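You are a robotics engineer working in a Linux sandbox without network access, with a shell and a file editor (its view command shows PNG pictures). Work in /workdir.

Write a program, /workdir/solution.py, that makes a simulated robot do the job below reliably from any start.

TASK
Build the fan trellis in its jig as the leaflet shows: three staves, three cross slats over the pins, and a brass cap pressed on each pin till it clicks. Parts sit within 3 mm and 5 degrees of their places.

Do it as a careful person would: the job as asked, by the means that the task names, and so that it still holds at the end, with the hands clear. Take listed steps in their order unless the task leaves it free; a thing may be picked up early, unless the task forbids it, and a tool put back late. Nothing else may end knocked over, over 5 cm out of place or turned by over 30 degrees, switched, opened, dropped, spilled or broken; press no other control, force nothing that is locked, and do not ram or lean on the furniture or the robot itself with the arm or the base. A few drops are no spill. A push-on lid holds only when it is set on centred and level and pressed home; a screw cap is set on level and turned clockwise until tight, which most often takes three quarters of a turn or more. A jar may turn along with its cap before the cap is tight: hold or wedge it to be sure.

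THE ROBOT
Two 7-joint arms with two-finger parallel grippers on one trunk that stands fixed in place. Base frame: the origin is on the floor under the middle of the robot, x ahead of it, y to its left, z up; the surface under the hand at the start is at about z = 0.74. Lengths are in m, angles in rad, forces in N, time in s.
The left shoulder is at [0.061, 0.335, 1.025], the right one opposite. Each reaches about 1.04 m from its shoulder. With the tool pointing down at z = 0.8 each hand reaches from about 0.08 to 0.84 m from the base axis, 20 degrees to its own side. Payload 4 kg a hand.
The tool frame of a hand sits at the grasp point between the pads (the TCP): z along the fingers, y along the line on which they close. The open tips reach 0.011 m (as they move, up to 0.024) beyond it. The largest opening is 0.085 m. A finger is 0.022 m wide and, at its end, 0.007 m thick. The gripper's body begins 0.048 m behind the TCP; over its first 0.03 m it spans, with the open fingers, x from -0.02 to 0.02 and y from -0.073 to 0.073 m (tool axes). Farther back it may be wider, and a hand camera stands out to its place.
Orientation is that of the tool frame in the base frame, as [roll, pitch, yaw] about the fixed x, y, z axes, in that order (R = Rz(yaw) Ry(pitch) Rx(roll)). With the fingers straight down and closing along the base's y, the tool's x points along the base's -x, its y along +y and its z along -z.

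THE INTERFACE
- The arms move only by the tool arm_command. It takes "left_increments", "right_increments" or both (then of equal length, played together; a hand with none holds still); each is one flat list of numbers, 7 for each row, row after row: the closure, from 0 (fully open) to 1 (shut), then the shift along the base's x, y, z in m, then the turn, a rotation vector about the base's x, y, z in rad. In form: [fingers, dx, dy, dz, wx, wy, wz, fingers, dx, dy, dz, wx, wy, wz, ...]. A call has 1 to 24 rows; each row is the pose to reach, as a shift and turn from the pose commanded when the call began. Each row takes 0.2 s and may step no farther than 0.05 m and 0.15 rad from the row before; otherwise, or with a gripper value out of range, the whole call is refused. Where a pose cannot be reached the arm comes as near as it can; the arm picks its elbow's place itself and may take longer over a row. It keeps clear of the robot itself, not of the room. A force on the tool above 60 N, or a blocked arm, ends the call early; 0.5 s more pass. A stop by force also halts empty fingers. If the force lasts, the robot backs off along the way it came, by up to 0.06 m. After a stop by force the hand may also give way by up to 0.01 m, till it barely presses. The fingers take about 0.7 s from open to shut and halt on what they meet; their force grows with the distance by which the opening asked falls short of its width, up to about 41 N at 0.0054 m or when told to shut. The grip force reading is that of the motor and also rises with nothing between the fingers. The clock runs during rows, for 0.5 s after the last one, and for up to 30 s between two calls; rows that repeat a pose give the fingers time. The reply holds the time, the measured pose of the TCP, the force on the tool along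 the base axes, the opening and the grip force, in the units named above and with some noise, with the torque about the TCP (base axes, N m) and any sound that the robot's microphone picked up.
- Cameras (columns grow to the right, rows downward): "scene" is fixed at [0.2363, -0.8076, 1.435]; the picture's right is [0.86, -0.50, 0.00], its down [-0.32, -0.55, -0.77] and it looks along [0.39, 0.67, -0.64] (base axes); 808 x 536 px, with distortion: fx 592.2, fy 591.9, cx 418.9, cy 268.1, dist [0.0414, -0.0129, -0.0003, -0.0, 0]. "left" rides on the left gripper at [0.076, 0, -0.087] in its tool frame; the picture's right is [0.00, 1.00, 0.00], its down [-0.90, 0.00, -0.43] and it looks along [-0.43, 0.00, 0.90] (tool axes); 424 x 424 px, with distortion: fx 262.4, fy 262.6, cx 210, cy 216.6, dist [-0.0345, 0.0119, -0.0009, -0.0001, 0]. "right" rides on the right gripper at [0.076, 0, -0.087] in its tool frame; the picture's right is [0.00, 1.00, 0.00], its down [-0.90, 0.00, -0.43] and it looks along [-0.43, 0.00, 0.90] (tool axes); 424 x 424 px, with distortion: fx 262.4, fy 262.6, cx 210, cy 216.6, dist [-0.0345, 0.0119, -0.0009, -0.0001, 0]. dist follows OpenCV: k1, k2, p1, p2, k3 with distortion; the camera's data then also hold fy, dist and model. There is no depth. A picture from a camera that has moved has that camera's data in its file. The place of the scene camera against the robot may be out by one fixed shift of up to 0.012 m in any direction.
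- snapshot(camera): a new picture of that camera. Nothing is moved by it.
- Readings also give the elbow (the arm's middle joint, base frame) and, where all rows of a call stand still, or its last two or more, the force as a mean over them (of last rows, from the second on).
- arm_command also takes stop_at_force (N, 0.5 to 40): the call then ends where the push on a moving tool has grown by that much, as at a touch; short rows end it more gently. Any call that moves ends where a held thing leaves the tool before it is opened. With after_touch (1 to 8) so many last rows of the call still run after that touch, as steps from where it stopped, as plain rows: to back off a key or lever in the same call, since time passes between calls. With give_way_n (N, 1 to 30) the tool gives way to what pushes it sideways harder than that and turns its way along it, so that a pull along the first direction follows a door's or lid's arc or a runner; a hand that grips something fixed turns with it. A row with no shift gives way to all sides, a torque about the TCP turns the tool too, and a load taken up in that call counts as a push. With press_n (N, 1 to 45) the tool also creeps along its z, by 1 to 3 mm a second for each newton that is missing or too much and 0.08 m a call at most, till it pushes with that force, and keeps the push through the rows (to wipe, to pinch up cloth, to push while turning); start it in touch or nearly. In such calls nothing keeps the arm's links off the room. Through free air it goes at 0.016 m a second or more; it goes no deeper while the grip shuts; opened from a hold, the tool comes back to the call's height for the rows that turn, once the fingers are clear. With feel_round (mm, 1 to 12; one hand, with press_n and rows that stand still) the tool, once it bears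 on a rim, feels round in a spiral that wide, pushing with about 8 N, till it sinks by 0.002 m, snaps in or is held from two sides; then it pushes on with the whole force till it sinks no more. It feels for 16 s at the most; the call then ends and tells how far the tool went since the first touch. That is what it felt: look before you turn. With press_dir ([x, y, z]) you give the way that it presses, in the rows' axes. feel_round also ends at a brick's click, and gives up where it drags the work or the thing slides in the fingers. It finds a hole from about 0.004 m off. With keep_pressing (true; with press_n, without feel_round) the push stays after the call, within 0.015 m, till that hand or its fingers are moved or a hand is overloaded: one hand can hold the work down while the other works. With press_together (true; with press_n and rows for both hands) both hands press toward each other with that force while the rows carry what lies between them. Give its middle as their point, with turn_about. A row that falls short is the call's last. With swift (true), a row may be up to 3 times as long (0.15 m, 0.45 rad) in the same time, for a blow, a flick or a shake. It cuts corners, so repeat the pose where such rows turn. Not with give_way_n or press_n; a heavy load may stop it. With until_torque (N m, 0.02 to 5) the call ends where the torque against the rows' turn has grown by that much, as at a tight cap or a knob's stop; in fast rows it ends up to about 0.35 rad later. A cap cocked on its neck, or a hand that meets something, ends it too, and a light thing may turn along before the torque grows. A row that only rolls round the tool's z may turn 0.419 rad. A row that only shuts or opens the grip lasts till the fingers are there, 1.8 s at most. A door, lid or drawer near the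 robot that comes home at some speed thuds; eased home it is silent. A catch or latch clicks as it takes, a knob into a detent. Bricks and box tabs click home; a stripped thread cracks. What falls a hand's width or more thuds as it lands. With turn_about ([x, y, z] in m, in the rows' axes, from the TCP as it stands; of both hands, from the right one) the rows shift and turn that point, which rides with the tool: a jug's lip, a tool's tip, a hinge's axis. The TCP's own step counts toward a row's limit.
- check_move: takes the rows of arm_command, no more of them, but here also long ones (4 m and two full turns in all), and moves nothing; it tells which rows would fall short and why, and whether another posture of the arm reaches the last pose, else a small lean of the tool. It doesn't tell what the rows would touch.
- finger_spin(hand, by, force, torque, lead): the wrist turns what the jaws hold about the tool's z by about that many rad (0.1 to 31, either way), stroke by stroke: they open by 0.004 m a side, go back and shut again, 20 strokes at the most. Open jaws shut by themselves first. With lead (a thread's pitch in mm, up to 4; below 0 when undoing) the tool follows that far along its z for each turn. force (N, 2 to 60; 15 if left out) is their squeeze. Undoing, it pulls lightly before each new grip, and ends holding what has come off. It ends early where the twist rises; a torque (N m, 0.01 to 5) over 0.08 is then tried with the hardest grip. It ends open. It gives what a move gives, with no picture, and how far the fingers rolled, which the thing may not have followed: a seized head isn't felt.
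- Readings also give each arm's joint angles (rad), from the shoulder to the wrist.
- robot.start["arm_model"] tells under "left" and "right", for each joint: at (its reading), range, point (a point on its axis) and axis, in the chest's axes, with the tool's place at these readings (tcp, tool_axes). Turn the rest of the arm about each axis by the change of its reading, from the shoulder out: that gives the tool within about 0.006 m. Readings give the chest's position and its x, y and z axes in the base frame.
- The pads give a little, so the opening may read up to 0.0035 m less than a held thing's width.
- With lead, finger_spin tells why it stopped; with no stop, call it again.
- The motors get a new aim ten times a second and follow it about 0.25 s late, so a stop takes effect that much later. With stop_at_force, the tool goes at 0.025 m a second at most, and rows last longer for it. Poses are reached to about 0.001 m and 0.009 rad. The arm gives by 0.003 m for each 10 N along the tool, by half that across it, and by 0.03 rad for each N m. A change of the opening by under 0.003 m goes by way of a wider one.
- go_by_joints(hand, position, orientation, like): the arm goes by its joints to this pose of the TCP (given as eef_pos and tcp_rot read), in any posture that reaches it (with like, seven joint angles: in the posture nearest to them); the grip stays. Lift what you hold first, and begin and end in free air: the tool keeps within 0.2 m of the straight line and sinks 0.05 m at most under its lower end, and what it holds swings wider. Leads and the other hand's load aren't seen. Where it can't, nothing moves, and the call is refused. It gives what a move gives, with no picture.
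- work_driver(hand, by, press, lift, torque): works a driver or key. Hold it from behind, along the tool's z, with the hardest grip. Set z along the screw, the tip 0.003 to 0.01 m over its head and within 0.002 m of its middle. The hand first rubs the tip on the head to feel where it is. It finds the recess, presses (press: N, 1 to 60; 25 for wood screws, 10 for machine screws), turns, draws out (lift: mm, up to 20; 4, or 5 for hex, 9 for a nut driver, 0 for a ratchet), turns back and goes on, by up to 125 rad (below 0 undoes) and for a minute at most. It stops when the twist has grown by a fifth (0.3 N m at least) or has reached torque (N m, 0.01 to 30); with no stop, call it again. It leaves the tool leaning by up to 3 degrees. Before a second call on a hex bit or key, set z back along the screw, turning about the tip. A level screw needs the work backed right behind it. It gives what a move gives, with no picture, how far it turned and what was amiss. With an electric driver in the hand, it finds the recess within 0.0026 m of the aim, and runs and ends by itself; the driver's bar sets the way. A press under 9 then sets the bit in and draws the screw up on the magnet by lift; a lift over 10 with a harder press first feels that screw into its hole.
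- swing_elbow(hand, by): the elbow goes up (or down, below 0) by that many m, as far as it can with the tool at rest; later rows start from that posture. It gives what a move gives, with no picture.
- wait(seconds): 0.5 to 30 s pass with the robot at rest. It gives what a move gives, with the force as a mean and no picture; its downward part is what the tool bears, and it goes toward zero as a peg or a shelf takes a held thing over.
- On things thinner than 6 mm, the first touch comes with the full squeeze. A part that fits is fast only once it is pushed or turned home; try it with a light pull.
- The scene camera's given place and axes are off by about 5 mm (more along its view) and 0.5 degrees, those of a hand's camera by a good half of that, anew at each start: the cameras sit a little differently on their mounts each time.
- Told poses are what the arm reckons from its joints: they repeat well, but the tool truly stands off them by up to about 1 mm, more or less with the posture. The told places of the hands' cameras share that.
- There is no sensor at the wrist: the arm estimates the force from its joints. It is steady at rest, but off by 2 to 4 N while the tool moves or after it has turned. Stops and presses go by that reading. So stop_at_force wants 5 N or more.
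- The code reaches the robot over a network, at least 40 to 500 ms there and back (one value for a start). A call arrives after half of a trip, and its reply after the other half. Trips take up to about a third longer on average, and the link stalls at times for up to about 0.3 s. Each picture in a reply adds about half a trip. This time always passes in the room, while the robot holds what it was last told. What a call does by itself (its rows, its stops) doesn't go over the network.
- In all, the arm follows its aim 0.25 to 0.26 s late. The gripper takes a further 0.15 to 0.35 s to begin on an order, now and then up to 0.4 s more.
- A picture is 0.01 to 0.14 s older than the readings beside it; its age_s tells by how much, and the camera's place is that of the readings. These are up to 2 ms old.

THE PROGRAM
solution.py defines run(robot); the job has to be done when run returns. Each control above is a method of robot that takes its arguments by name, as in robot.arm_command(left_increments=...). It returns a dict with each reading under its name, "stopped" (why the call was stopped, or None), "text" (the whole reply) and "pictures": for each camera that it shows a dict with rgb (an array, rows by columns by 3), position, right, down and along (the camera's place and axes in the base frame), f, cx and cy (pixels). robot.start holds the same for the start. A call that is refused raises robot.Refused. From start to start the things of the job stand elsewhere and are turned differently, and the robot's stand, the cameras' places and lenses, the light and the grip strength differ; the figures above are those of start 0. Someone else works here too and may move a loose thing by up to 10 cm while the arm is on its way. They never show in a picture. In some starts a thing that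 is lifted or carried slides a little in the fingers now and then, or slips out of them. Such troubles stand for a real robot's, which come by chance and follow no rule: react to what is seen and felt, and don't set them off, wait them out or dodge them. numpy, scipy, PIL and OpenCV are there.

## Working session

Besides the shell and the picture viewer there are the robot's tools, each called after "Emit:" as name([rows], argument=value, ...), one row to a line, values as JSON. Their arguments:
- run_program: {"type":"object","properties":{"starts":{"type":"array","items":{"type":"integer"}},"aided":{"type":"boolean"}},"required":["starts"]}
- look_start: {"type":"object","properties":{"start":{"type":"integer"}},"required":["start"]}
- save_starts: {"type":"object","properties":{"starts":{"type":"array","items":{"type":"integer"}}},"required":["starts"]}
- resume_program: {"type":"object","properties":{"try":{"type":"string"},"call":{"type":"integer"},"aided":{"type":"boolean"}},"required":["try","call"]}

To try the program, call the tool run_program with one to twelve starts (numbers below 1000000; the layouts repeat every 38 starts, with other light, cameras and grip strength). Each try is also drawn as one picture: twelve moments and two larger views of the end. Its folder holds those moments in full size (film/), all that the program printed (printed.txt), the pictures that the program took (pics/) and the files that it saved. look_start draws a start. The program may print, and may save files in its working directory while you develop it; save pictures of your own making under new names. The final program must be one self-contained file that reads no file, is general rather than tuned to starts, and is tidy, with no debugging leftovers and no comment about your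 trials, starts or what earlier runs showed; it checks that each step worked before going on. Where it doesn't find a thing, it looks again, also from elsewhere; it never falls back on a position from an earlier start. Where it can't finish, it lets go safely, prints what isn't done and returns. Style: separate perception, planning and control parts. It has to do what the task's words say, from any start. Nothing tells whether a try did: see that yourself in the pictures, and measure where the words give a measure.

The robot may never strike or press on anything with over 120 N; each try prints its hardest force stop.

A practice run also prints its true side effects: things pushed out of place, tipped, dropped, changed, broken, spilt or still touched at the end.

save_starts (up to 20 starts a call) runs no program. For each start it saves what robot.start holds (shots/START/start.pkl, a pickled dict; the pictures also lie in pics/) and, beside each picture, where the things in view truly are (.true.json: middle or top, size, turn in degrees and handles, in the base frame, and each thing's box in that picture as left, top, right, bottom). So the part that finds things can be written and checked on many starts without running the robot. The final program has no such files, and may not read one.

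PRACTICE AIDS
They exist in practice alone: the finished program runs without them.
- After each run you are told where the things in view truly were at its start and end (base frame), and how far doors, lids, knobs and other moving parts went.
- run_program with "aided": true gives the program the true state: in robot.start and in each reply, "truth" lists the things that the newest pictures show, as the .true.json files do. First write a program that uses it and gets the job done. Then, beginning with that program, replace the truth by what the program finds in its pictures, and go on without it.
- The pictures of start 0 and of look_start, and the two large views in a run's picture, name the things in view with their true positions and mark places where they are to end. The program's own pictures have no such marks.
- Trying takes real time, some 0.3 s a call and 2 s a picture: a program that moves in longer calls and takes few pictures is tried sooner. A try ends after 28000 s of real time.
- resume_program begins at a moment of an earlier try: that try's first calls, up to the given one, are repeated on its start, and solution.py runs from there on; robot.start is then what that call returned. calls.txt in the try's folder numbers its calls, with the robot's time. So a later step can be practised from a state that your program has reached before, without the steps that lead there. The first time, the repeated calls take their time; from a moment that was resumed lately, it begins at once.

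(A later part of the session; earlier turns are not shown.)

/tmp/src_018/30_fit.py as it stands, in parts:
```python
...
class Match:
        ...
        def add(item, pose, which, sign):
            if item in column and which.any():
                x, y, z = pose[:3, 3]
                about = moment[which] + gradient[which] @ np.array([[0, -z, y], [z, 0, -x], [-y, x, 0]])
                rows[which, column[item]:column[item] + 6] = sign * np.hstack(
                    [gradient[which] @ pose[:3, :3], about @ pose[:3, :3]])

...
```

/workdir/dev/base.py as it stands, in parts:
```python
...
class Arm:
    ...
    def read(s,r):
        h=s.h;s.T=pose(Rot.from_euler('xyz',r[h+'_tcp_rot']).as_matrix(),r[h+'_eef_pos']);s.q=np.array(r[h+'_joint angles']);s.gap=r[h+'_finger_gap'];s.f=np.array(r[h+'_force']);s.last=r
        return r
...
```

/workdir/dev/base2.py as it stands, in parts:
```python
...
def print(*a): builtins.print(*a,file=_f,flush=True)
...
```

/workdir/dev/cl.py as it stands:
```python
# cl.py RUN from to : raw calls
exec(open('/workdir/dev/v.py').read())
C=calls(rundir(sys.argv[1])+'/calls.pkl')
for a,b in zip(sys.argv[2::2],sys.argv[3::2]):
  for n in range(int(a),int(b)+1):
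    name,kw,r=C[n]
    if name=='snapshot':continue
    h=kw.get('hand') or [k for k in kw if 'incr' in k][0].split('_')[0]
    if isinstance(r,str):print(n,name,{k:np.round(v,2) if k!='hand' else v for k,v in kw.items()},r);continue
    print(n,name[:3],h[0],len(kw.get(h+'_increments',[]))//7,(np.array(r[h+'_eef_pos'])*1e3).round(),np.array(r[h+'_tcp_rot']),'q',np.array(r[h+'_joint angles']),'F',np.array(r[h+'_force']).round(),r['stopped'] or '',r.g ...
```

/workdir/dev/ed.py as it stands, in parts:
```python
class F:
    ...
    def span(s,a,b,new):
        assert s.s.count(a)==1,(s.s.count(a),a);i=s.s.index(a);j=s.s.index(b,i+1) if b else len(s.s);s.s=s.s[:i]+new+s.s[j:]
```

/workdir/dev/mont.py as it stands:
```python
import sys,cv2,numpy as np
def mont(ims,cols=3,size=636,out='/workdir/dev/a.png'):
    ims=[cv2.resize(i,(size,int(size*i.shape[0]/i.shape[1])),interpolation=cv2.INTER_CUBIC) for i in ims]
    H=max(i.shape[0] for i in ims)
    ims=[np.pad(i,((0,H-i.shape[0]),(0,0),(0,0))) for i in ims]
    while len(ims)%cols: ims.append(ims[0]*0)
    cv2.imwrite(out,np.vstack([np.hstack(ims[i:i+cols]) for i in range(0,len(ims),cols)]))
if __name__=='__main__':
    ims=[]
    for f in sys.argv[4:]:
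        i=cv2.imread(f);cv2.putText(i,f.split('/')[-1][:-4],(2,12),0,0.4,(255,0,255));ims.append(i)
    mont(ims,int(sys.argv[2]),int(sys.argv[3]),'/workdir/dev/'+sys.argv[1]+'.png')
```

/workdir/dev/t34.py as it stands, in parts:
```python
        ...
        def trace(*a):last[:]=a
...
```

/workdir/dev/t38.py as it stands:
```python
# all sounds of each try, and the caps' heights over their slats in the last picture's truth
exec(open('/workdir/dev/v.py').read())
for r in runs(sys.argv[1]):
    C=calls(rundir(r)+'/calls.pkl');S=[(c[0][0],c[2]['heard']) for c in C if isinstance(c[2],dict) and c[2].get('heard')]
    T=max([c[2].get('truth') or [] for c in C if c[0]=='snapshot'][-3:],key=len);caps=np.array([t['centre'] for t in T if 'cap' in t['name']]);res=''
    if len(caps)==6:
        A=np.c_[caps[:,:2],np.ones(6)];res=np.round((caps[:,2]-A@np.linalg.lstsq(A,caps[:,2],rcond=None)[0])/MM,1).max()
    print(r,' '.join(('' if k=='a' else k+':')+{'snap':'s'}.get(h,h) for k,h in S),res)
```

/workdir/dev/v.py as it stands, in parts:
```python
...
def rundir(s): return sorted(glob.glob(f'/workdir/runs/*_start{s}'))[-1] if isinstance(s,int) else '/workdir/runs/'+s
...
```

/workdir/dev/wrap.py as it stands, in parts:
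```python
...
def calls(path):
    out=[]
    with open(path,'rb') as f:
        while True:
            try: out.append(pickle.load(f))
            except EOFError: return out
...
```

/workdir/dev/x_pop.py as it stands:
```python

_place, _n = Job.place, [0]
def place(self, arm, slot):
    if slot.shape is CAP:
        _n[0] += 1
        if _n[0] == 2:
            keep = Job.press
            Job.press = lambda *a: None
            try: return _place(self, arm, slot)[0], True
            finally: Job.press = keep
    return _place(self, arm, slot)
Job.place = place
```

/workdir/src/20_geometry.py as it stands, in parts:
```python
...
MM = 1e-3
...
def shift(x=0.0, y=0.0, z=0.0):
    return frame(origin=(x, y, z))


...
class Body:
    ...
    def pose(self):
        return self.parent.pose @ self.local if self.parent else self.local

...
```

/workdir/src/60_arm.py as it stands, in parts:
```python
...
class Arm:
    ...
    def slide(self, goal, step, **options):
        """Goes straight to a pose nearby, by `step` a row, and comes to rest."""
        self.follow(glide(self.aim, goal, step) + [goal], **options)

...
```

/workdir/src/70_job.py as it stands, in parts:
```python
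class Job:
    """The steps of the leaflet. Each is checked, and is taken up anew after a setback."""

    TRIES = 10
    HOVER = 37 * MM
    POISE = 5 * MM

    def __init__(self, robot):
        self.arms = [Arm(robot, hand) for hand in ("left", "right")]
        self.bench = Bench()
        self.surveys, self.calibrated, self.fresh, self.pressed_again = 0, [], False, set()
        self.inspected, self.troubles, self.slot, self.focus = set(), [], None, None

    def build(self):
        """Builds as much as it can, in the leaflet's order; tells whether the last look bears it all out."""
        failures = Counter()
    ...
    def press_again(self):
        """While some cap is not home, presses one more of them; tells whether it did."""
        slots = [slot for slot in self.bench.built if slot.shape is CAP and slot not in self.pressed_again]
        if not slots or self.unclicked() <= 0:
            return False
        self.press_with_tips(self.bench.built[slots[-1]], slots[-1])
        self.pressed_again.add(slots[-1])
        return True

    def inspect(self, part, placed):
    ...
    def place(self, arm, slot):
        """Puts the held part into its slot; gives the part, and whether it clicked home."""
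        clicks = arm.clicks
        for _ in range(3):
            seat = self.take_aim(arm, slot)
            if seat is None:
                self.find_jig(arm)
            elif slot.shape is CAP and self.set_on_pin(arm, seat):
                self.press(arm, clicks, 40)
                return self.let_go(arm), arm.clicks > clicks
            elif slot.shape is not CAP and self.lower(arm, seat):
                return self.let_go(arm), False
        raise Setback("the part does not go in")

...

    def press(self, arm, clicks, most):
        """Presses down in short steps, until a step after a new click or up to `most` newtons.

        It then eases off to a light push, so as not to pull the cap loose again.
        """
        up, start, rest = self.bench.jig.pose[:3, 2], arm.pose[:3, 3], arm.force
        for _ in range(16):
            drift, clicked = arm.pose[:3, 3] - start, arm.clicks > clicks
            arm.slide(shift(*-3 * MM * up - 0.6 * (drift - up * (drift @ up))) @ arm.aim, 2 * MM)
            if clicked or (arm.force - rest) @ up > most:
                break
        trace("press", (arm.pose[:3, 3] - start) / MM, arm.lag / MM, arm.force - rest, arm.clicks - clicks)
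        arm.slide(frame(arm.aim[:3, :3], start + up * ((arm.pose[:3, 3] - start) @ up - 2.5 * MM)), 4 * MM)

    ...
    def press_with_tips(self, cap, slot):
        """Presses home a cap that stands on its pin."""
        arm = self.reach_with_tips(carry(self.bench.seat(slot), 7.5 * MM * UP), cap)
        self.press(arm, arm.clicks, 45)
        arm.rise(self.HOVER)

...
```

```bash
cd /workdir; grep -H '\] press' runs/01[5-9]*/log.txt runs/02*/log.txt | sed 's/[][]/ /g' | awk '$10>20' ; python - <<'E'
exec(open('/workdir/dev/v.py').read())
for r,a,b in (('024_start153',402,418),('024_start153',425,445)):
    C=calls(rundir(r)+'/calls.pkl')
    for n in range(a,b):
            name,kw,rep=C[n]
            if name=='snapshot' or isinstance(rep,str):print(n,name);continue
            h=kw.get('hand') or [k for k in kw if 'incr' in k][0].split('_')[0]
            rows=np.array(kw.get(h+'_increments',[0]*7)).reshape(-1,7)
            print(n,len(rows),'cl %.2f'%rows[-1,0],(rows[-1,1:4]*1e3).round(1),(np.array(rep[h+'_eef_pos'])*1e3).round(1),'F',np.array(rep[h+'_force']).round(),'gap %.1f'%(rep[h+'_finger_gap']*1e3),rep['stopped'] or '',rep.get('heard') or '')
E
```

```text
runs/018_start114/log.txt: 323 603s  press  1.4 -0.1 -4.2   6.0 -1.7 32.2   -8.2 -9.9 41.0  1
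runs/020_start133/log.txt: 368 803s  press  0.9 0.8 -3.5   3.6 0.9 29.0   -7.4 -11.7 41.1  0
runs/024_start153/log.txt: 416 878s  press  1.3 0.7 -5.7   4.7 1.0 30.3   -8.8 -7.7 47.3  0
runs/024_start153/log.txt: 444 934s  press  0.8 -1.3 -6.1   5.1 -6.2 32.9   -6.6 2.2 45.6  0
runs/024_start153/log.txt: 466 974s  press  0.8 -0.7 -5.2   4.1 -3.2 30.8   -9.7 3.9 45.6  0
runs/024_start186/log.txt: 417 909s  press  1.9 1.0 -9.9   8.1 4.8 32.4   -0.7 -2.6 45.3  0
runs/024_start186/log.txt: 441 956s  press  1.8 0.7 -8.5   9.7 2.4 30.9   -0.8 -2.4 46.3  0
runs/024_start186/log.txt: 464 1002s  press  2.4 0.5 -6.4   9.6 2.2 26.9   -1.4 -2.5 51.3  0
runs/024_start186/log.txt: 485 1044s  press  1.3 0.5 -5.9   3.8 1.9 24.2   -7.6 -4.8 51.3  0
402 2 cl 1.00 [1.  0.4 0. ] [561.9 -64.9 825. ] F [-4. -2. -4.] gap 0.0  
403 2 cl 1.00 [-0.7  0.1  0. ] [561.9 -64.8 825.2] F [-3. -0. -4.] gap 0.0  
404 2 cl 1.00 [-0.7 -0.   0. ] [560.4 -64.7 825.2] F [-3. -1. -3.] gap 0.0  
405 3 cl 1.00 [ 0. -0. -3.] [560.5 -64.7 822.3] F [-3. -2. -3.] gap 0.0  
406 3 cl 1.00 [-0.1 -0.  -3. ] [560.3 -64.5 820.3] F [-3. -3.  0.] gap 0.0  
407 3 cl 1.00 [ 0.1 -0.1 -3. ] [560.5 -64.5 820.2] F [-4. -4.  6.] gap 0.0  
408 3 cl 1.00 [-0.1 -0.1 -3. ] [561.  -64.8 820.2] F [-6. -5. 10.] gap 0.0  
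409 3 cl 1.00 [-0.4  0.1 -3. ] [560.7 -64.8 820.1] F [-6. -5. 14.] gap 0.0  
410 3 cl 1.00 [-0.2  0.1 -3. ] [560.9 -64.8 820. ] F [-8. -6. 19.] gap 0.0  
411 3 cl 1.00 [-0.3  0.1 -3. ] [561.1 -64.8 819.9] F [-9. -6. 22.] gap 0.0  
412 3 cl 1.00 [-0.4  0.1 -3. ] [561.2 -64.7 819.9] F [-9. -8. 27.] gap 0.0  
413 3 cl 1.00 [-0.5 -0.  -3. ] [561.2 -64.7 819.8] F [-9. -8. 31.] gap 0.0  
414 3 cl 1.00 [-0.5 -0.  -3. ] [561.3 -64.6 819.7] F [-10.  -8.  36.] gap 0.0  
415 3 cl 1.00 [-0.5 -0.1 -3. ] [561.4 -64.5 819.7] F [-10.  -9.  40.] gap 0.0  
416 3 cl 1.00 [-0.6 -0.1 -3. ] [561.7 -64.  819.5] F [-11.  -9.  45.] gap 0.0  
417 9 cl 1.00 [ 3.4  0.3 27.8] [561.  -64.2 820.3] F [-2. -2.  1.] gap 0.0  
425 18 cl 0.00 [-125.3 -608.2  -55.2] [ 399.8 -570.   919.3] F [-2. -1. -3.] gap 85.2  
426 1 cl 0.00 [0. 0. 0.] [ 400.2 -570.1  920. ] F [-4. -2. -5.] gap 85.2  
427 18 cl 1.00 [ 172.2 -555.2  -74.9] [571.9  15.2 845. ] F [ 0.  4. -0.] gap 0.0  
428 6 cl 1.00 [  0.   0. -20.] [571.6  15.3 824.6] F [-1.  4. -1.] gap 0.0  
429 2 cl 1.00 [ 0.6 -0.5  0. ] [572.6  14.9 825. ] F [-0.  4. -1.] gap 0.0  
430 2 cl 1.00 [-0.4 -0.1  0. ] [572.9  15.  825.1] F [-1.  3. -2.] gap 0.0  
431 2 cl 1.00 [-0.7 -0.2  0. ] [571.6  14.4 825.2] F [ 0.  3. -2.] gap 0.0  
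432 3 cl 1.00 [ 0. -0. -3.] [571.6  14.3 821.8] F [-0.  3. -2.] gap 0.0  
433 3 cl 1.00 [ 0.   0.1 -3. ] [571.8  14.4 819.8] F [-0.  3.  0.] gap 0.0  
434 3 cl 1.00 [-0.1 -0.  -3. ] [572.   14.2 819.8] F [-1.  3.  4.] gap 0.0  
435 3 cl 1.00 [-0.2  0.1 -3. ] [572.   14.1 819.7] F [-1.  3.  8.] gap 0.0  
436 3 cl 1.00 [-0.2  0.2 -3. ] [572.2  13.9 819.6] F [-2.  4. 12.] gap 0.0  
437 3 cl 1.00 [-0.4  0.3 -3. ] [572.4  13.8 819.4] F [-2.  4. 16.] gap 0.0  
438 3 cl 1.00 [-0.5  0.4 -3. ] [572.4  13.6 819.3] F [-3.  5. 20.] gap 0.0  
439 3 cl 1.00 [-0.5  0.5 -3. ] [572.5  13.5 819.3] F [-4.  5. 24.] gap 0.0  
440 3 cl 1.00 [-0.5  0.5 -3. ] [572.5  13.4 819.2] F [-4.  4. 28.] gap 0.0  
441 3 cl 1.00 [-0.5  0.6 -3. ] [572.4  13.1 819.3] F [-6.  6. 32.] gap 0.0  
442 3 cl 1.00 [-0.5  0.8 -3. ] [572.4  13.1 819.2] F [-6.  5. 36.] gap 0.0  
443 3 cl 1.00 [-0.5  0.8 -3. ] [572.3  13.1 819.2] F [-6.  5. 39.] gap 0.0  
444 3 cl 1.00 [-0.4  0.8 -3. ] [572.4  13.1 819.1] F [-6.  5. 43.] gap 0.0  
```

```bash
cd /workdir; python - <<'E'
exec(open('/workdir/dev/ed.py').read())
with F('70') as f:
    f.r('''        self.press_with_tips(self.bench.built[slots[-1]], slots[-1])
        self.pressed_again.add(slots[-1])
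''','''        self.pressed_again.add(slots[-1])
        self.press_with_tips(self.bench.built[slots[-1]], slots[-1])
''')
    f.r("self.press(arm, clicks, 40)","self.press(arm, clicks)")
    f.r("self.press(arm, arm.clicks, 45)","self.press(arm, arm.clicks)")
    f.span("    def press(self, arm, clicks, most):","        trace(\"press\"",'''    def press(self, arm, clicks):
        """Presses down in short steps, until it bears firmly after a new click, or as hard as is safe.

        It then eases off to a light push, so as not to pull the cap loose again.
        """
        up, start, rest = self.bench.jig.pose[:3, 2], arm.pose[:3, 3], arm.force
        for _ in range(14):
            drift, clicked = arm.pose[:3, 3] - start, arm.clicks > clicks
            arm.slide(shift(*-3 * MM * up - 0.6 * (drift - up * (drift @ up))) @ arm.aim, 2 * MM)
            if (arm.force - rest) @ up > (self.FIRM if clicked else self.HARD) or arm.lag @ up > 28 * MM:
                break
''')
    f.r('''    POISE = 5 * MM
''','''    POISE = 5 * MM
    FIRM, HARD = 10, 33
''')
E
cat src/10_head.py; dev/mk.sh dev 0,0 dev/x_pop.py
```

```text
"""Builds the fan trellis in its jig: notched stave, pinned staves, cross slats, brass caps.

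GEOMETRY    poses, and the shapes of the kit's parts and of the gripper
PERCEPTION  finds the parts in the hand cameras' pictures and fits their poses to the edges seen
PLANNING    arm kinematics, viewpoints, grasps and free spots
CONTROL     moves, guarded contacts, and the checked steps of the job

Lengths are in metres and angles in radians; shapes alone are written in millimetres.
"""
import itertools
from collections import Counter
from contextlib import suppress
from dataclasses import dataclass, replace
from functools import lru_cache

import cv2
import numpy as np
from scipy.spatial import ConvexHull, cKDTree
from scipy.spatial.transform import Rotation
```

Emit:
run_program(starts=[153,156], aided=true)

```text
start 153: the program ran to its end; ended at 1067 s after 509 calls; force stops 0; side effects: none; picture: runs/025_start153/film.png
truly, at the start (base frame, m): white trellis jig middle [0.632, 0.058, 0.759], turned -84.0 degrees; pinned stave middle [0.648, 0.454, 0.764], turned -1.0 degrees; pinned stave middle [0.66, 0.385, 0.764], turned 0.0 degrees; notched stave middle [0.66, 0.325, 0.757], turned 0.0 degrees; short cross slat middle [0.702, -0.19, 0.761], turned -90.0 degrees; medium cross slat middle [0.703, -0.245, 0.761], turned -90.0 degrees; long cross slat middle [0.703, -0.3, 0.761], turned -90.0 degrees; brass dome cap middle [0.571, -0.393, 0.747], turned -98.0 degrees; brass dome cap middle [0.345, -0.106, 0.747], turned 43.0 degrees; brass dome cap middle [0.45, -0.151, 0.747], turned -146.0 degrees; brass dome cap middle [0.551, -0.346, 0.756], turned -63.0 degrees; brass dome cap middle [0.749, -0.367, 0.756], turned 110.0 degrees; brass dome cap middle [0.698, -0.151, 0.756], turned 150.0 degrees; trellis kit board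 middle [0.66, 0.04, 0.748], turned -90.0 degrees
truly, at the end (base frame, m): white trellis jig middle [0.634, 0.058, 0.759], turned -84.0 degrees; pinned stave middle [0.578, 0.054, 0.776], turned -98.0 degrees; pinned stave middle [0.69, 0.066, 0.776], turned -70.0 degrees; notched stave middle [0.634, 0.056, 0.769], turned -84.0 degrees; short cross slat middle [0.631, 0.099, 0.777], turned -84.0 degrees; medium cross slat middle [0.639, 0.022, 0.777], turned -84.0 degrees; long cross slat middle [0.647, -0.055, 0.777], turned -84.0 degrees; brass dome cap middle [0.562, -0.065, 0.789], turned 75.0 degrees; brass dome cap middle [0.584, 0.093, 0.789], turned 87.0 degrees; brass dome cap middle [0.704, 0.029, 0.789], turned -147.0 degrees; brass dome cap middle [0.573, 0.014, 0.789], turned -32.0 degrees; brass dome cap middle [0.732, -0.046, 0.789], turned 132.0 degrees; brass dome cap middle [0.676, 0.104, 0.789], turned 158.0 degrees; trellis kit board middle [0.661, 0.04, 0.748], turned -90.0 degrees
[509] The trellis is built, and all six caps have clicked home.

start 156: the program ran to its end; ended at 1167 s after 638 calls; force stops 0; side effects: none; picture: runs/025_start156/film.png
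truly, at the start (base frame, m): white trellis jig middle [0.59, 0.03, 0.759], turned -34.0 degrees; pinned stave middle [0.616, 0.424, 0.764], turned 4.0 degrees; pinned stave middle [0.66, 0.385, 0.764], turned 0.0 degrees; notched stave middle [0.66, 0.325, 0.757], turned 0.0 degrees; short cross slat middle [0.703, -0.19, 0.761], turned -90.0 degrees; medium cross slat middle [0.703, -0.245, 0.761], turned -90.0 degrees; long cross slat middle [0.703, -0.3, 0.761], turned -90.0 degrees; brass dome cap middle [0.46, -0.324, 0.747], turned 97.0 degrees; brass dome cap middle [0.543, -0.342, 0.756], turned 173.0 degrees; brass dome cap middle [0.532, -0.194, 0.756], turned 144.0 degrees; brass dome cap middle [0.522, -0.408, 0.747], turned 134.0 degrees; brass dome cap middle [0.737, -0.369, 0.756], turned -99.0 degrees; brass dome cap middle [0.33, -0.113, 0.747], turned -13.0 degrees; trellis kit board middle [0.66, 0.04, 0.748], turned -90.0 degrees
truly, at the end (base frame, m): white trellis jig middle [0.592, 0.03, 0.759], turned -34.0 degrees; pinned stave middle [0.559, -0.015, 0.776], turned -48.0 degrees; pinned stave middle [0.622, 0.078, 0.776], turned -20.0 degrees; notched stave middle [0.593, 0.028, 0.769], turned -34.0 degrees; short cross slat middle [0.558, 0.053, 0.777], turned -34.0 degrees; medium cross slat middle [0.622, 0.01, 0.777], turned -34.0 degrees; long cross slat middle [0.687, -0.035, 0.777], turned -34.0 degrees; brass dome cap middle [0.532, 0.015, 0.789], turned 136.0 degrees; brass dome cap middle [0.659, 0.064, 0.79], turned 170.0 degrees; brass dome cap middle [0.584, 0.091, 0.789], turned 110.0 degrees; brass dome cap middle [0.585, -0.045, 0.789], turned -66.0 degrees; brass dome cap middle [0.735, 0.036, 0.789], turned -70.0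 degrees; brass dome cap middle [0.639, -0.105, 0.789], turned 31.0 degrees; trellis kit board middle [0.66, 0.04, 0.748], turned -90.0 degrees
[228] left cap of the medium slat: the cap has been moved
[296] right cap of the short slat: the left arm finds no way to its goal
[371] right cap of the short slat: the right arm was stopped: stopped in row 9 (right hand): the held thing left the tool; the commanded pose is now the measured one
[638] The trellis is built, and all six caps have clicked home.
```

```bash
cd /workdir; dev/lg 025_start156 225 400 190; python dev/t38.py '025_*'
```

```text
[228 433s] accept cap 0 0 86.5 <cap NONE [329.3 -112.5 748.0]>
[228 433s] SAY left cap of the medium slat: the cap has been moved
[255 472s] survey <board e[0.2 0.8 0.9] t0/0> <jig e[0.1 0.5 -0.3] t0/0> <notched e[-0.4 0.3 0.7] t0/0> <pinned e[-0.5 0.1 0.1] t0/0> <pinned e[-0.4 1.0 0.3] t0/0> <long e[0.3 -0.6 0.2] t0/0
[262 492s] accept cap 0.86 0.86 82.9 <cap e[0.1 0.7 1.3] t3/0>
[262 492s] plan 1.03 right 0.20 9.00 0.028 [3.1 -0.0 19.6]
[264 498s] accept cap 0.86 0.79 80.6 <cap e[0.1 0.8 1.1] t4/0>
[266 501s] down [1.2 -1.3 0.4]
[267 503s] grip 14.9 [1.1 -1.3 0.3]
[270 509s] track 0.84 0.84 0.82 738 <jig e[-0.1 0.7 0.0] t0/0>
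[272 511s] track 0.83 0.82 0.70 225 <jig e[-0.2 0.6 0.0] t0/0>
[272 511s] load 0.78 139 [-0.3 -0.0 0.1 -0.0 -0.0 -0.0] <cap e[0.0 0.4 0.2] t0/1>
[272 511s] pin 0.73 0.15 [-0.2 0.1 -0.1]
[278 519s] entered [-0.0 0.1 -0.8]
[281 522s] grip 14.9 [0.5 0.5 0.3]
[283 525s] BUILT left cap of the medium slat
[291 545s] accept cap 0.79 0.75 57.2 <cap e[-0.7 0.2 0.7] t3/0>
[291 545s] plan 0.43 left 0 0 0.028 [-0.0 -0.0 19.1]
[296 561s] SAY right cap of the short slat: the left arm finds no way to its goal
[322 596s] survey <board e[0.0 0.8 0.9] t0/0> <jig e[-0.2 0.8 -0.9] t0/0> <notched e[0.1 0.3 0.1] t0/0> <pinned e[0.6 0.3 -0.3] t0/0> <pinned e[-0.6 0.9 -0.4] t0/0> <long e[0.1 0.1 -0.2] t0/
[331 622s] accept cap 0.87 0.83 83.2 <cap e[0.3 0.8 1.8] t3/0>
[331 622s] plan 1.54 right 0.81 18 0.028 [-6.4 0.0 19.8]
[334 629s] accept cap 0.88 0.87 75.9 <cap e[0.2 0.8 1.9] t3/0>
[336 633s] down [0.0 0.1 0.2]
[337 634s] grip 14.9 [0.1 -0.0 0.2]
[340 641s] track 0.85 0.85 0.88 653 <jig e[-0.3 0.8 -0.1] t0/0>
[342 643s] track 0.84 0.85 0.89 413 <jig e[-0.4 0.9 0.1] t0/0>
[342 643s] load 0.66 134 [-0.7 -0.1 0.2 0.0 -0.1 -0.0] <cap e[-0.3 0.6 -0.5] t0/0>
[342 643s] pin 0.70 0.18 [-0.6 -0.4 -0.1]
[347 650s] entered [0.0 -0.1 0.4]
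[350 653s] grip 14.3 [0.7 0.2 0.3]
[355 659s] press [0.7 0.4 -2.9] [2.8 1.1 12.4] [-0.9 -1.6 13.1] 1
[358 664s] BUILT left cap of the long slat
[364 676s] accept cap 0.80 0.74 89.3 <cap e[0.3 1.0 0.8] t89/88>
[364 676s] plan 1.89 right 1.28 34 0.028 [12.2 0.0 18.1]
[367 687s] accept cap 0.78 0.67 94.5 <cap e[0.3 0.9 1.1] t89/88>
[369 691s] down [0.7 0.3 1.0]
[370 693s] grip 14.9 [1.2 0.5 1.3]
[371 695s] SAY right cap of the short slat: the right arm was stopped: stopped in row 9 (right hand): the held thing left the tool; the commanded pose is now the measured one
[398 733s] survey <board e[0.2 0.6 0.9] t0/0> <jig e[0.2 0.9 -0.5] t0/0> <notched e[0.5 0.3 0.5] t0/0> <pinned e[0.4 1.2 -0.1] t0/0> <pinned e[-0.2 0.7 0.1] t0/0> <long e[0.3 1.1 -0.1] t0/0>
025_start153 s s s s s s -0.0
025_start156 s s s s s s 0.7
```

```bash
cd /workdir; python dev/cl.py 025_start156 283 299; cat src/50_plan.py
```

```text
283 arm r 5 [654.  64. 847.] [-3.13 -0.16  0.71] q [ 0.54  1.04 -0.1   0.81  0.07  1.14  0.11] F [ 1.  1. -1.]   
284 arm r 14 [ 251. -128.  825.] [-3.14  0.15  0.7 ] q [ 0.69  0.43 -0.13  2.22  0.06  0.64 -0.16] F [ 2. -1.  0.]   
286 arm r 15 [ 251. -108.  826.] [-3.14  0.15 -0.7 ] q [ 0.79  0.39  0.11  2.31 -0.4   0.51 -1.03] F [ 3. -1. -1.]   
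288 arm r 22 [ 491. -235.  930.] [-3.14  0.03  0.53] q [ 0.24  0.45  0.02  1.67 -0.    1.05  0.32] F [ 1.  0. -0.]   
289 arm r 22 [ 286. -120.  869.] [ 3.14 -0.1   3.14] q [ 0.17  0.41 -0.66  2.13  0.25  0.77  2.16] F [ 1. -1.  1.]   
290 arm r 3 [ 287. -120.  870.] [ 3.14 -0.1   3.14] q [ 0.17  0.41 -0.66  2.12  0.25  0.77  2.16] F [ 0. -1.  0.]   
292 arm r 22 [ 386. -514.  913.] [-3.14 -0.01  0.39] q [-0.44  0.32  0.11  1.95 -0.06  0.87  0.97] F [ 1.  0. -0.]   
293 arm r 6 [ 400. -570.  920.] [-3.14 -0.    0.01] q [-0.46  0.39  0.21  1.81 -0.1   0.95  0.73] F [ 2. -0. -0.]   
294 arm l 12 [500. 250. 930.] [ 3.14  0.   -0.79] q [-0.01  0.46 -0.27  1.67  0.14  1.03  0.49] F [-2.  1. -0.]   
295 go_ l 0 [500. 250. 930.] [ 3.14  0.   -0.79] q [ 0.17  0.45 -0.01  1.68  0.    1.02  0.62] F [-3.  1.  1.]   
296 go_ l 0 [500. 250. 930.] [-3.14  0.   -0.08] q [ 0.18  0.44  0.01  1.68 -0.01  1.02 -0.09] F [-3.  2. -1.]   
297 arm l 9 [369. 404. 992.] [ 3.14 -0.15  0.06] q [-0.11 -0.02  0.16  2.08 -0.04  0.94  0.23] F [-2.  1. -0.]   
299 arm l 7 [490. 403. 975.] [-3.14 -0.35  0.04] q [-0.1   0.16  0.13  2.   -0.14  0.64  0.28] F [-2.  0. -1.]   
# ==================================================================================================
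# PLANNING
# ==================================================================================================

PARKING_Y = 0.57


def pointing_down(heading, lean=0.0):
    """Tool axes with the camera towards `heading` and the fingers leaning that way by `lean`."""
    return rot(z=heading) @ rot(x=np.pi) @ rot(y=lean)


class Chain:
    """One arm's seven joints."""

    EASY = np.array([0, 0.7, 0, 1.3, 0, 1.1, 0])
    SWIVEL, WRIST_BEND = 2, 5

    def __init__(self, model, chest):
        self.at, self.limits = np.array(model["at"]), np.array(model["range"])
        # The wrist is kept bent one way, so that it never flips over.
        self.limits[self.WRIST_BEND, 0] = 0.15
        axes, points = unit(np.array(model["axis"])) @ chest[:3, :3].T, carry(chest, model["point"])
        self.lines = np.stack([np.c_[axes, np.zeros(7)], np.c_[points, np.ones(7)]], -1)
        self.twists = np.zeros((7, 4, 4))
        self.twists[:, :3, :3], self.twists[:, :3, 3] = np.cross(np.eye(3), axes[:, None]), np.cross(points, axes)
        self.tool = chest @ frame_of(model["tool_axes"], model["tcp"])
        self.shoulder, self.side = points[1], np.sign(points[1, 1])
        self.hub = np.array([0.5, 0.25 * self.side, TABLE_Z + 0.19])
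        self.upper_arm, self.forearm, self.hand_length = norm(np.diff([*points[1::2], self.tool[:3, 3]], axis=0))

    def forward(self, joints):
        """The tool's pose and its Jacobian."""
        angles = (joints - self.at)[:, None, None]
        turns = np.eye(4) + np.sin(angles) * self.twists + (1 - np.cos(angles)) * (self.twists @ self.twists)
        links = np.array(list(itertools.accumulate(turns, np.matmul)))
        tool = links[-1] @ self.tool
        axes, points = (links @ self.lines)[:, :3].transpose(2, 0, 1)
        return tool, np.vstack([np.cross(axes, tool[:3, 3] - points).T, axes.T])

    def track(self, pose, joints, fixed=()):
        """The joints nearest to the given ones that reach a pose, or None."""
        for _ in range(30):
            tool, jacobian = self.forward(joints)
            error = np.r_[pose[:3, 3] - tool[:3, 3], rotvec(pose[:3, :3] @ tool[:3, :3].T)]
            if np.abs(error).max() < 5e-4:
                return joints
            jacobian[:, list(fixed)] = 0
            step = jacobian.T @ np.linalg.solve(jacobian @ jacobian.T + 1e-4 * np.eye(6), error)
            joints = joints + step * min(1, 0.5 / np.abs(step).max())
        return None

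    def allows(self, joints, margin):
        low, high = self.limits.T
        return joints is not None and np.all((joints > low + margin) & (joints < high - margin))

    def posture(self, pose):
        """The joints that reach a pose with the elbow up, or None."""
        joints = self.track(pose, self.EASY, [self.SWIVEL])
        if joints is not None:
            joints = (joints + np.pi) % (2 * np.pi) - np.pi
        return joints if self.allows(joints, 0.13) else None

    def azimuth(self, place):
        return np.arctan2(place[..., 1] - self.shoulder[1], place[..., 0] - self.shoulder[0])

    def strain(self, poses):
        """A quick cost of tool poses, for a stretched arm and a straight or wound-up wrist."""
        wrist = poses[..., :3, 3] - self.hand_length * poses[..., :3, 2]
        reach, azimuth = norm(wrist - self.shoulder), self.azimuth(wrist)
        spare = self.upper_arm + self.forearm - reach
        cosine = (self.forearm ** 2 + reach ** 2 - self.upper_arm ** 2) / (2 * self.forearm * reach)
        pitch = np.arcsin((wrist[..., 2] - self.shoulder[2]) / reach) - np.arccos(np.clip(cosine, -1, 1))
        outward = poses[..., 0, 2] * np.cos(azimuth) + poses[..., 1, 2] * np.sin(azimuth)
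        bend = np.sin(pitch) * outward - np.cos(pitch) * poses[..., 2, 2]
        winding = np.arccos(np.cos(np.arctan2(poses[..., 0, 1], -poses[..., 1, 1]) - azimuth)) / np.pi
        cost = (np.square(np.maximum(1.2 - spare / 0.09, 0)) + np.square(np.maximum(2 - bend / 0.25, 0))
                + 0.7 * winding ** 2 + 3 * winding ** 16)
        own_side = np.minimum(wrist[..., 1] * self.side, poses[..., 1, 3] * self.side) > 0.21 - PARKING_Y
        return np.where((spare > 0.014) & (spare < 0.46) & (bend > 0.24) & own_side, cost, np.inf)


@lru_cache(maxsize=None)
def hand_points(gap):
    """Points all over the gripper, its camera and the wrist, in the tool frame."""
    solids = make_gripper(gap).solids + [Solid(lathe([(50, -82), (55, -350)], sides=8), DARK),
                                         Solid(box((30, 100), (-48, 48), (-190, -72)), DARK)]
    points = []
    for solid in solids:
        spacing = 2.5 * MM if solid.points[:, 2].max() > 0 else 15 * MM
        points += [np.linspace(a, b, int(norm(b - a) / spacing) + 2) for a, b, _, _ in solid.creases()]
    return np.unique(np.vstack(points).round(5), axis=0)


class Room:
    """The solids that a hand and its load have to keep clear of."""

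    ENOUGH = 12 * MM
    NEAREST_X = 0.19
    # Heights are known better than places, so room above a level face counts several times.
    ABOVE = 4

    def __init__(self, bench, but=None):
        bodies = bench.bodies(but) + ([Body(BACKDROP, bench.board.pose)] if bench.board else [])
        self.planes, spans = [], []
        for body in bodies:
            for solid in body.shape.solids:
                planes, corners = solid.planes @ inverse(body.pose), carry(body.pose, solid.points)
                self.planes.append(planes * np.where(planes[:, 2:3] > 0.98, self.ABOVE, 1))
                spans.append((corners.min(0) - self.ENOUGH, corners.max(0) + self.ENOUGH))
        self.lows, self.highs = np.reshape(spans, (-1, 2, 3)).transpose(1, 0, 2)
        tops = [carry(b.pose, b.shape.corners)[:, 2].max() for b in bodies if b.shape is not BACKDROP]
        self.travel_z = max(tops + [JIG_Z + 30 * MM]) + 18 * MM

    def clearance(self, points):
        least = min(self.ENOUGH, self.ABOVE * (points[:, 2].min() - TABLE_Z), points[:, 0].min() - self.NEAREST_X)
        for index in np.flatnonzero(np.all((self.highs > points.min(0)) & (self.lows < points.max(0)), 1)):
            near = points[np.all((points > self.lows[index]) & (points < self.highs[index]), 1)]
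            if len(near):
                planes = self.planes[index]
                least = min(least, (near @ planes[:, :3].T + planes[:, 3]).max(1).min())
        return least


def glide(start, end, step, long_way=False):
    """Poses a row apart from start to end; the turn is about the upright as far as it can be."""
    change = end[:3, :3] @ start[:3, :3].T
    twist = np.arctan2(change[1, 0] - change[0, 1], change[0, 0] + change[1, 1])
    tilt = rotvec(rot(z=-twist) @ change)
    twist -= np.copysign(2 * np.pi, twist) * long_way
    way = end[:3, 3] - start[:3, 3]
    count = int(max(norm(way) / step, np.hypot(twist, norm(tilt)) / 0.135)) + 1
    return [frame(rot(z=twist * t) @ rot(*tilt * t) @ start[:3, :3], start[:3, 3] + way * t)
            for t in np.arange(1, count + 1) / count]


def at_hub(chain, pose, straight=False):
    """The pose moved to where the arm can turn its hand freely, with the wrist wound as before."""
    if straight:
        pose = frame(rot(*swing(pose[:3, 2], -UP)) @ pose[:3, :3], pose[:3, 3])
    hand = chain.hand_length / 2 * pose[:3, 2]
    swivel = rot(z=chain.azimuth(chain.hub) - chain.azimuth(pose[:3, 3] - hand))
    return frame(swivel @ pose[:3, :3], chain.hub + swivel @ hand * (1, 1, 0))


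def plan_route(chain, joints, start, goal, points, room, pace):
    """Poses that lead up, across and down to a goal within the joints' ranges, or None."""
    def lack(pose):
        return max(0, room.travel_z - carry(pose, points)[:, 2].min())

    def across(first, last, hub, long_way):
        if not hub:
            return glide(first, last, pace, long_way)
        inward, outward = (at_hub(chain, pose, hub == "straight") for pose in (first, last))
        return glide(first, inward, pace) + glide(inward, outward, pace, long_way) + glide(outward, last, pace)

    def passable(poses):
        now = joints
        margin = min(0.05, 0.5 * np.abs(joints[:, None] - chain.limits).min())
        for pose in poses:
            before, now = now, chain.track(pose, now)
            if not chain.allows(now, margin) or np.abs(now - before).max() > 0.6:
                return False
        return chain.allows(now, 0.09) and abs(now[chain.SWIVEL]) < 1.3

    for hub, long_way in itertools.product((None, "leaning", "straight"), (False, True)):
        first, last = (shift(z=lack(pose)) @ pose for pose in (start, goal))
        extra = shift(z=max(lack(pose) for pose in across(first, last, hub, long_way)))
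        first, last = extra @ first, extra @ last
        cruise = across(first, last, hub, long_way)
        rise = glide(start, first, 0.02) + [first] if first[2, 3] > start[2, 3] + 1 * MM else [first]
        poses = rise + cruise + [last] + glide(last, goal, 0.02)
        if all(room.clearance(carry(pose, points)) > 0 for pose in cruise) and passable(poses):
            return poses
    return None


def viewing(target, distance, heading, lean, above_middle=0.15):
    """The tool pose from which the camera shows a target a little above its picture's middle."""
    axes = pointing_down(heading, lean)
    return frame(axes, target - axes @ carry(CAMERA_MOUNT, distance * unit(np.array([0, -above_middle, 1]))))


def plan_overviews(chain, places, room):
    """For each place on the table a pose that looks down on it from high up, if there is one."""
    poses = []
    for x, y in places:
        target = np.array([x, y, TABLE_Z])
        options = (viewing(target, distance, chain.azimuth(target) * share, lean, 0.3)
                   for lean in (0.35, 0.55, 0.15) for share in (0.3, 1) for distance in (0.35, 0.3))
        poses += itertools.islice((pose for pose in options if np.isfinite(chain.strain(pose))
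                                   and chain.posture(pose) is not None
                                   and room.clearance(carry(pose, hand_points(FULL_GAP))) > 0), 1)
    return poses


def plan_view(chain, start, target, distance, slant, earlier, room):
    """A handy pose that shows a target from another side than the earlier views did, or None."""
    options = [viewing(target, distance * farther, heading, lean) for farther in (1, 1.3)
               for heading in np.arange(0, 360, 20) * DEG for lean in (-0.15, 0.1, 0.35, 0.65, 0.9)]
    poses = np.array(options)
    eyes = (poses @ CAMERA_MOUNT)[:, :3, 3]
    sights = unit(eyes - target)
    turning = np.arccos(np.clip((np.einsum("nij,ij->n", poses[:, :3, :3], start[:3, :3]) - 1) / 2, -1, 1))
    costs = (chain.strain(poses) + 0.5 * turning + 4 * (np.arccos(sights[:, 2]) - slant) ** 2
             + 4 * norm(eyes - target) / distance)
    for view in earlier:
        apart = np.arccos(np.clip(sights @ unit(view.eye[:3, 3] - target), -1, 1))
        costs += 8 * np.maximum(0.6 - apart, 0)
    for pose in poses[np.argsort(costs)[:np.isfinite(costs).sum()]]:
        points = carry(pose, hand_points(FULL_GAP))
        if points[:, 2].min() > room.travel_z and room.clearance(points) > 0 and chain.posture(pose) is not None:
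            return pose
    return None


def plan_aiming(chain, hover, shape, room):
    """Two poses near a hovering one, from which the camera sees past the load to its slot."""
    across = hover[:3, 1]
    ahead = np.cross(UP, across)
    stands = ((0.06, 0.05, 0.015), (0, 0.022, 0.003)) if shape is CAP else ((0, 0.04, 0.035), (0, 0, 0.025))
    poses = []
    for back, aside, higher in stands:
        options = [shift(*max(scale, 0.4) * side * aside * across - scale * back * ahead + higher * UP) @ hover
                   for scale in (1, 0.7, 0.4, 0) for side in (1, -1)]
        options.sort(key=lambda pose: chain.strain(pose) - 50 * norm(pose[:3, 3] - hover[:3, 3]))
        poses.append(next((pose for pose in options if chain.posture(pose) is not None
                           and room.clearance(carry(pose, hand_points(0.02))) > 0), shift(z=higher) @ hover))
    return poses


def turned(pose, count):
    """The pose at even turns about its own z."""
    return np.array([pose @ turn(z=2 * np.pi * k / count) for k in range(count)])


class Lie:
    """How a part lies: frames to grip it in (z up, y across the jaws) and its pose in them.

    `tip` turns such a frame so that the part lies a side nearer to upright.
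    `excess` is by how much it may prove wider between the jaws than its shape is.
    """

    def __init__(self, part, excess=2.5 * MM):
        pose, self.excess, self.needs_both_hands = part.pose, excess, False
        if part.shape is CAP:
            angle = np.arccos(np.clip(pose[2, 2], -1, 1))
            on_end = abs(pose[2, 2]) > np.cos(18 * DEG)
            angle = np.pi * round(angle / np.pi) if on_end else angle
            self.frames = turned(shift(*part.place) @ turn(z=0 if on_end else np.arctan2(pose[1, 2], pose[0, 2])),
                                 24 if on_end else 1)
            self.local, self.tip = turn(y=angle), turn(y=-min(angle, 80 * DEG))
        else:
            level = levelled(pose)
            roll = offset(level, pose)[3]
            roll = np.arctan(np.tan(roll)) if part.shape in SLATS else roll
            square = np.pi / 2 * round(roll / (np.pi / 2))
            angle = square if abs(roll - square) < 16 * DEG else roll
            self.frames = turned(level @ turn(x=(roll - angle) * (abs(roll - angle) > 6 * DEG)), 1)
            self.needs_both_hands = part.shape in STAVES and angle == square != 0
            most = 90 * DEG if self.needs_both_hands else 36 * DEG
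            self.local, self.tip = turn(x=angle), turn(x=-np.clip(angle, -most, most))
        self.shape, self.upright = part.shape, angle == 0


@dataclass
class Grasp:
    """The tool's pose in a frame of a Lie, the part's width there, and the opening to come with."""
    cost: float
    tool: np.ndarray
    width: float
    opening: float


LEANS = (0, 9, -9, 18, -18, 26, -26, 34, -34)
# By how many mm the jaws may open wider than a part, and what that costs.
PLAYS = {14: 0, 7: 1.5, 4: 5}
# Pads that overlap a part by less than this ride up over it as they close.
LEAST_BITE = 3.2 * MM


def holds_of(lie, height):
    """Where a part may be gripped, with costs: mm along it from its middle, and above its bottom."""
    if lie.shape is CAP:
        tips = (2.5, 4.5, 6.5, 8.5) if lie.upright else (1.2, 2.5, 3.8, 6, 8.5, 11.5)
        return {x: (x / 3) ** 2 for x in (0, 3, -3, 5.5, -5.5, 7.5, -7.5)}, {tip: (tip - tips[0]) / 2 for tip in tips}
    alongs = [side * x for x in (0, 22, 35, 58, 75, 104, 135) for side in (1, -1)
              if x < lie.shape.half_length / MM - 5]
    if lie.shape is PINNED and not lie.upright:
        alongs = [x for x in alongs if np.abs(np.subtract(PIN_XS, x)).min() > 30]
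    tips = {tip: tip - 1.5 for tip in (1.5, 4.5, 8) if tip < height / MM - 3}
    if lie.shape in SLATS and lie.upright:
        tips = {-4: 0, 1.5: 3, 4.5: 6}
    return {x: abs(x) / 30 for x in alongs}, tips


def flanks_of(points):
    """Points along the two lines or faces by which the jaws would hold a convex piece."""
    flanks = (points[np.abs(points[:, 1] - y) < 0.1 * MM] for y in (points[:, 1].min(), points[:, 1].max()))
    return [np.vstack([np.linspace(a, b, 40) for a, b in itertools.combinations_with_replacement(flank, 2)])
            for flank in flanks]


def grasps_of(lie):
    """Grasps across a part, in which both pads reach well over its flanks."""
    section = np.vstack([carry(lie.local, solid.points) for solid in lie.shape.solids
                         if solid.points[:, 0].min() < 0 < solid.points[:, 0].max()])
    low, high, flanks = section.min(0), section.max(0), flanks_of(section)
    _, width, height = high - low
    pad = make_gripper(round(width, 3)).solids[0].points
    jaws = Solid(np.vstack([pad * (1, 0, 1) + (0, side, 0) for side in (-1, 1)]), DARK)
    alongs, tips = holds_of(lie, height)
    grasps = []
    for heading, lean, along, tip in itertools.product((0, np.pi), LEANS, alongs, tips):
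        tool = frame(pointing_down(heading, lean * DEG), (along * MM, (low[1] + high[1]) / 2, 0))
        depth = carry(tool, pad)[:, 2].min() - low[2]
        tool = tool @ shift(z=(depth - tip * MM) / np.cos(lean * DEG))
        bite = -max(jaws.distance(carry(inverse(tool), flank)).min() for flank in flanks)
        end_out_of_view = lie.shape in SLATS and along * np.cos(heading) < 0
        cost = ((lean / (20 if lie.upright else 30)) ** 2 + alongs[along] + tips[tip]
                + 2 * max(0, 5.5 - bite / MM) ** 2 + 0.6 * end_out_of_view)
        if bite > LEAST_BITE:
            grasps += [Grasp(cost + extra, tool, width, round(width + play * MM, 3)) for play, extra in PLAYS.items()]
    return grasps


@dataclass
class Transfer:
    """An arm grips a part in the frame `start` and brings that frame to `end`."""
    cost: float
    arm: object
    lie: Lie
    grasp: Grasp
    start: np.ndarray
    end: np.ndarray


@lru_cache(maxsize=None)
def swept_points(opening, width):
    """Points of a hand that closes on a part: a few of its finger tips, and all."""
    tips = [make_gripper(gap).solids[side].points for gap in (opening, width) for side in (0, 1)]
    return np.vstack(tips), np.vstack([hand_points(opening), hand_points(width)])


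def cheapest(chain, frames, costs, grasp, room, bound=np.inf):
    """The least cost under `bound` of a grasp in one of some frames, and that frame or None."""
    tools = frames @ grasp.tool
    costs = costs + chain.strain(tools)
    best = None
    for index in np.argsort(costs)[:60]:
        if costs[index] >= bound:
            break
        for points in swept_points(grasp.opening, round(grasp.width, 3)):
            clearance = room.clearance(carry(tools[index], points))
            cost = costs[index] + 8 * max(0, 1 - clearance / (6 * MM)) ** 2
            if clearance < 0.3 * MM or cost >= bound:
                break
        else:
            if all(chain.posture(shift(z=lift) @ tools[index]) is not None for lift in (0, 0.07)):
                bound, best = cost, frames[index]
    return bound, best


def plan_transfer(arms, lie, ends, room):
    """The cheapest transfer, or None; `ends` gives the frames and costs to end in for a grasp."""
    options = [(grasp.cost + arm.chain.strain(lie.frames @ grasp.tool).min(), arm, grasp)
               for grasp in grasps_of(lie) for arm in arms]
    bound, best = np.inf, None
    for least, arm, grasp in sorted(options, key=lambda option: option[0]):
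        if least >= bound:
            break
        taking, start = cheapest(arm.chain, lie.frames, grasp.cost, grasp, room, bound)
        if start is not None:
            frames, costs = ends(grasp)
            bound, end = cheapest(arm.chain, frames, costs + taking, grasp, room, bound)
            best = best if end is None else Transfer(bound, arm, lie, grasp, start, end)
    trace("plan", bound, best and (best.arm.hand, best.grasp.cost, np.arccos(-best.grasp.tool[2, 2]) / DEG, best.grasp.opening, best.grasp.tool[:3, 3] / MM))
    return best


def seatings(seat, shape):
    """The poses that are as good as the seat itself, by the part's symmetry."""
    return turned(seat, 24 if shape is CAP else 2 if shape in SLATS else 1)


def free_spots(bench, shape, but=None):
    """Frames on the board and the table near it, places by headings, and which are flat and free."""
    cell, size, first = 4 * MM, (130, 260), bench.board.place[:2] - (0.36, 0.52)
    grid = np.dstack([*(np.indices(size) * cell + first[:, None, None]), np.zeros(size)])
    heights = resting_z(grid.reshape(-1, 3), bench.bodies(but)).reshape(size)
    heights = np.pad(heights[1:-1, 1:-1], 1, constant_values=np.inf)
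    places, headings = grid[::6, ::6].reshape(-1, 3), turned(np.eye(4), 12)

    def under(heading, length, width):
        footprint = carry(heading, box(steps(length, 7), steps(width, 7), (0,)))
        cells = ((places[:, None] + footprint)[..., :2] - first) / cell
        cells = np.clip(cells.round().astype(int), 0, np.subtract(size, 1))
        return heights[cells[..., 0], cells[..., 1]]

    frames = np.tile(headings, (len(places), 1, 1, 1))
    frames[..., :3, 3] = places[:, None]
    free = np.zeros(frames.shape[:2], bool)
    half = shape.half_length / MM
    for k, heading in enumerate(headings):
        frames[:, k, 2, 3] = level = under(heading, min(half + 20, 120), 28).min(1)
        free[:, k] = (under(heading, half + 20, 28).max(1) < level + 1 * MM) & (level < JIG_Z - 9 * MM)
    return np.nan_to_num(frames, posinf=0), free


def spot_costs(places, start, shape):
    """Near spots are best, and for wood those on the board, against which it shows well."""
    return 3 * norm(places - start) + 2 * ((places[:, 2] < BOARD_Z - 2 * MM) & (shape is not CAP))


def settings_down(lie, tip, spots, costs):
    """The `ends` for setting a part down, turned by `tip`, as low as the hand lets it come."""
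    bottom = carry(tip @ lie.local, lie.shape.corners)[:, 2].min()

    def ends(grasp):
        fall = max(0, bottom + 1.2 * MM - carry(tip @ grasp.tool, hand_points(grasp.opening))[:, 2].min())
        return spots @ shift(z=fall - bottom) @ tip, costs + (fall / (2 * MM) if fall < 6 * MM else np.inf)

    return ends


def plan_regrasp(arms, bench, part, slot, shunned):
    """A transfer to a free spot that leaves a part righted, or handier for its slot; or None."""
    room, lie = Room(bench, part), Lie(part)
    spots, free = free_spots(bench, part.shape, part)
    seats = seatings(bench.seat(slot), part.shape)
    righted = Lie(Body(part.shape, shift(*part.place)), excess=7 * MM)
    onward = np.full(free.shape, np.inf)
    for grasp in sorted(grasps_of(righted), key=lambda grasp: grasp.cost)[:200]:
        for arm in arms:
            cost, seat = cheapest(arm.chain, seats, grasp.cost, grasp, room, onward.min() + 3)
            if seat is not None:
                onward = np.minimum(onward, cost + arm.chain.strain(spots @ grasp.tool))
    if part.shape is CAP:
        onward[:] = onward.min(1, keepdims=True)
    usable = free & np.isfinite(onward) & (norm(spots[..., :2, 3] - part.place[:2]) > 0.02)
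    if not usable.any():
        return None
    spots = spots[usable]
    places = spots[:, :3, 3]
    costs = spot_costs(places, part.place, part.shape) + shunned(places)
    handy = costs + 20 * np.min([norm(places - arm.chain.hub) for arm in arms], 0)
    ways = [(lie, lie.tip, costs + onward[usable])] * (not lie.needs_both_hands)
    if not lie.upright:
        # What cannot be righted from where it lies is first fetched out, a cap by any two of its sides.
        ways += [(lie, np.eye(4), handy)] + [(righted, np.eye(4), handy)] * (part.shape is CAP)
    transfers = (plan_transfer(arms, way, settings_down(way, tip, spots, costs - costs.min()), room)
                 for way, tip, costs in ways)
    return next(filter(None, transfers), None)


def plan_touch(arms, place, room):
    """The arm, and its pose, with the tips of its shut fingers on a place from above; or None."""
    options = []
    for arm, lean in itertools.product(arms, (0, 0.3, -0.3)):
        tips = Grasp(0, frame(pointing_down(0, lean), 6 * MM * abs(lean) * UP) @ shift(z=-tip_reach(0)), 0, 0)
        cost, end = cheapest(arm.chain, turned(shift(*place), 24), 30 * abs(lean), tips, room)
        options += [] if end is None else [(cost, arm, end @ tips.tool)]
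    return min(options, key=lambda option: option[0])[1:] if options else None


def plan_drag(part, towards, room):
    """A short, level way that takes a part farthest from the things round it."""
    points = carry(part.pose, part.shape.samples) * (1, 1, 0) + (part.place[2] + 1 * MM) * UP
    tall = np.vstack([points, points + 6 * MM * UP])
    ways = [length * MM * pose[:3, 0] for length in (8, 15, 25) for pose in turned(np.eye(4), 16)]

    def worth(way):
        narrowest = min(room.clearance(tall + share * way) for share in (0.25, 0.5, 0.75))
        return room.clearance(tall + way) + 5 * min(narrowest, 0) - 0.03 * norm(part.place + way - towards)

    return max(ways, key=worth)


def meetings(lie, room):
    """Frames between the arms in which one hand can pass a long part to the other, a side further round."""
    halfway = turn(*rotvec(lie.tip[:3, :3]) / 2)
    return np.array([shift(x, 0, room.travel_z + 0.03) @ turn(z=heading) @ halfway
                     for x in (0.5, 0.58) for heading in (0, np.pi)])


def plan_handover(giver, taker, room):
    """The giver's frame, and the Lie, grasp and frame in which the taker gets the part; or None."""
    lie = Lie(Body(giver.lie.shape, giver.lie.tip @ giver.lie.local))
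    grasps = sorted(grasps_of(lie), key=lambda grasp: grasp.cost)
    bound, best = np.inf, None
    for held in meetings(giver.lie, room):
        tool, taken = held @ giver.grasp.tool, held @ inverse(giver.lie.tip)
        if held[1, 2] * giver.chain.side < 0 or giver.chain.posture(tool) is None:
            continue
        hand = cKDTree(carry(tool, hand_points(giver.grasp.opening)))
        for grasp in grasps:
            cost, start = cheapest(taker.chain, taken[None], grasp.cost + giver.chain.strain(tool), grasp, room, bound)
            if start is not None:
                apart, _ = hand.query(carry(taken @ grasp.tool, hand_points(grasp.opening)))
                if apart.min() > 20 * MM:
                    bound, best = cost, (held, lie, grasp, taken)
    trace("handover", bound, best and (best[2].tool[:3, 3] / MM, np.arccos(-best[2].tool[2, 2]) / DEG))
    return best
```

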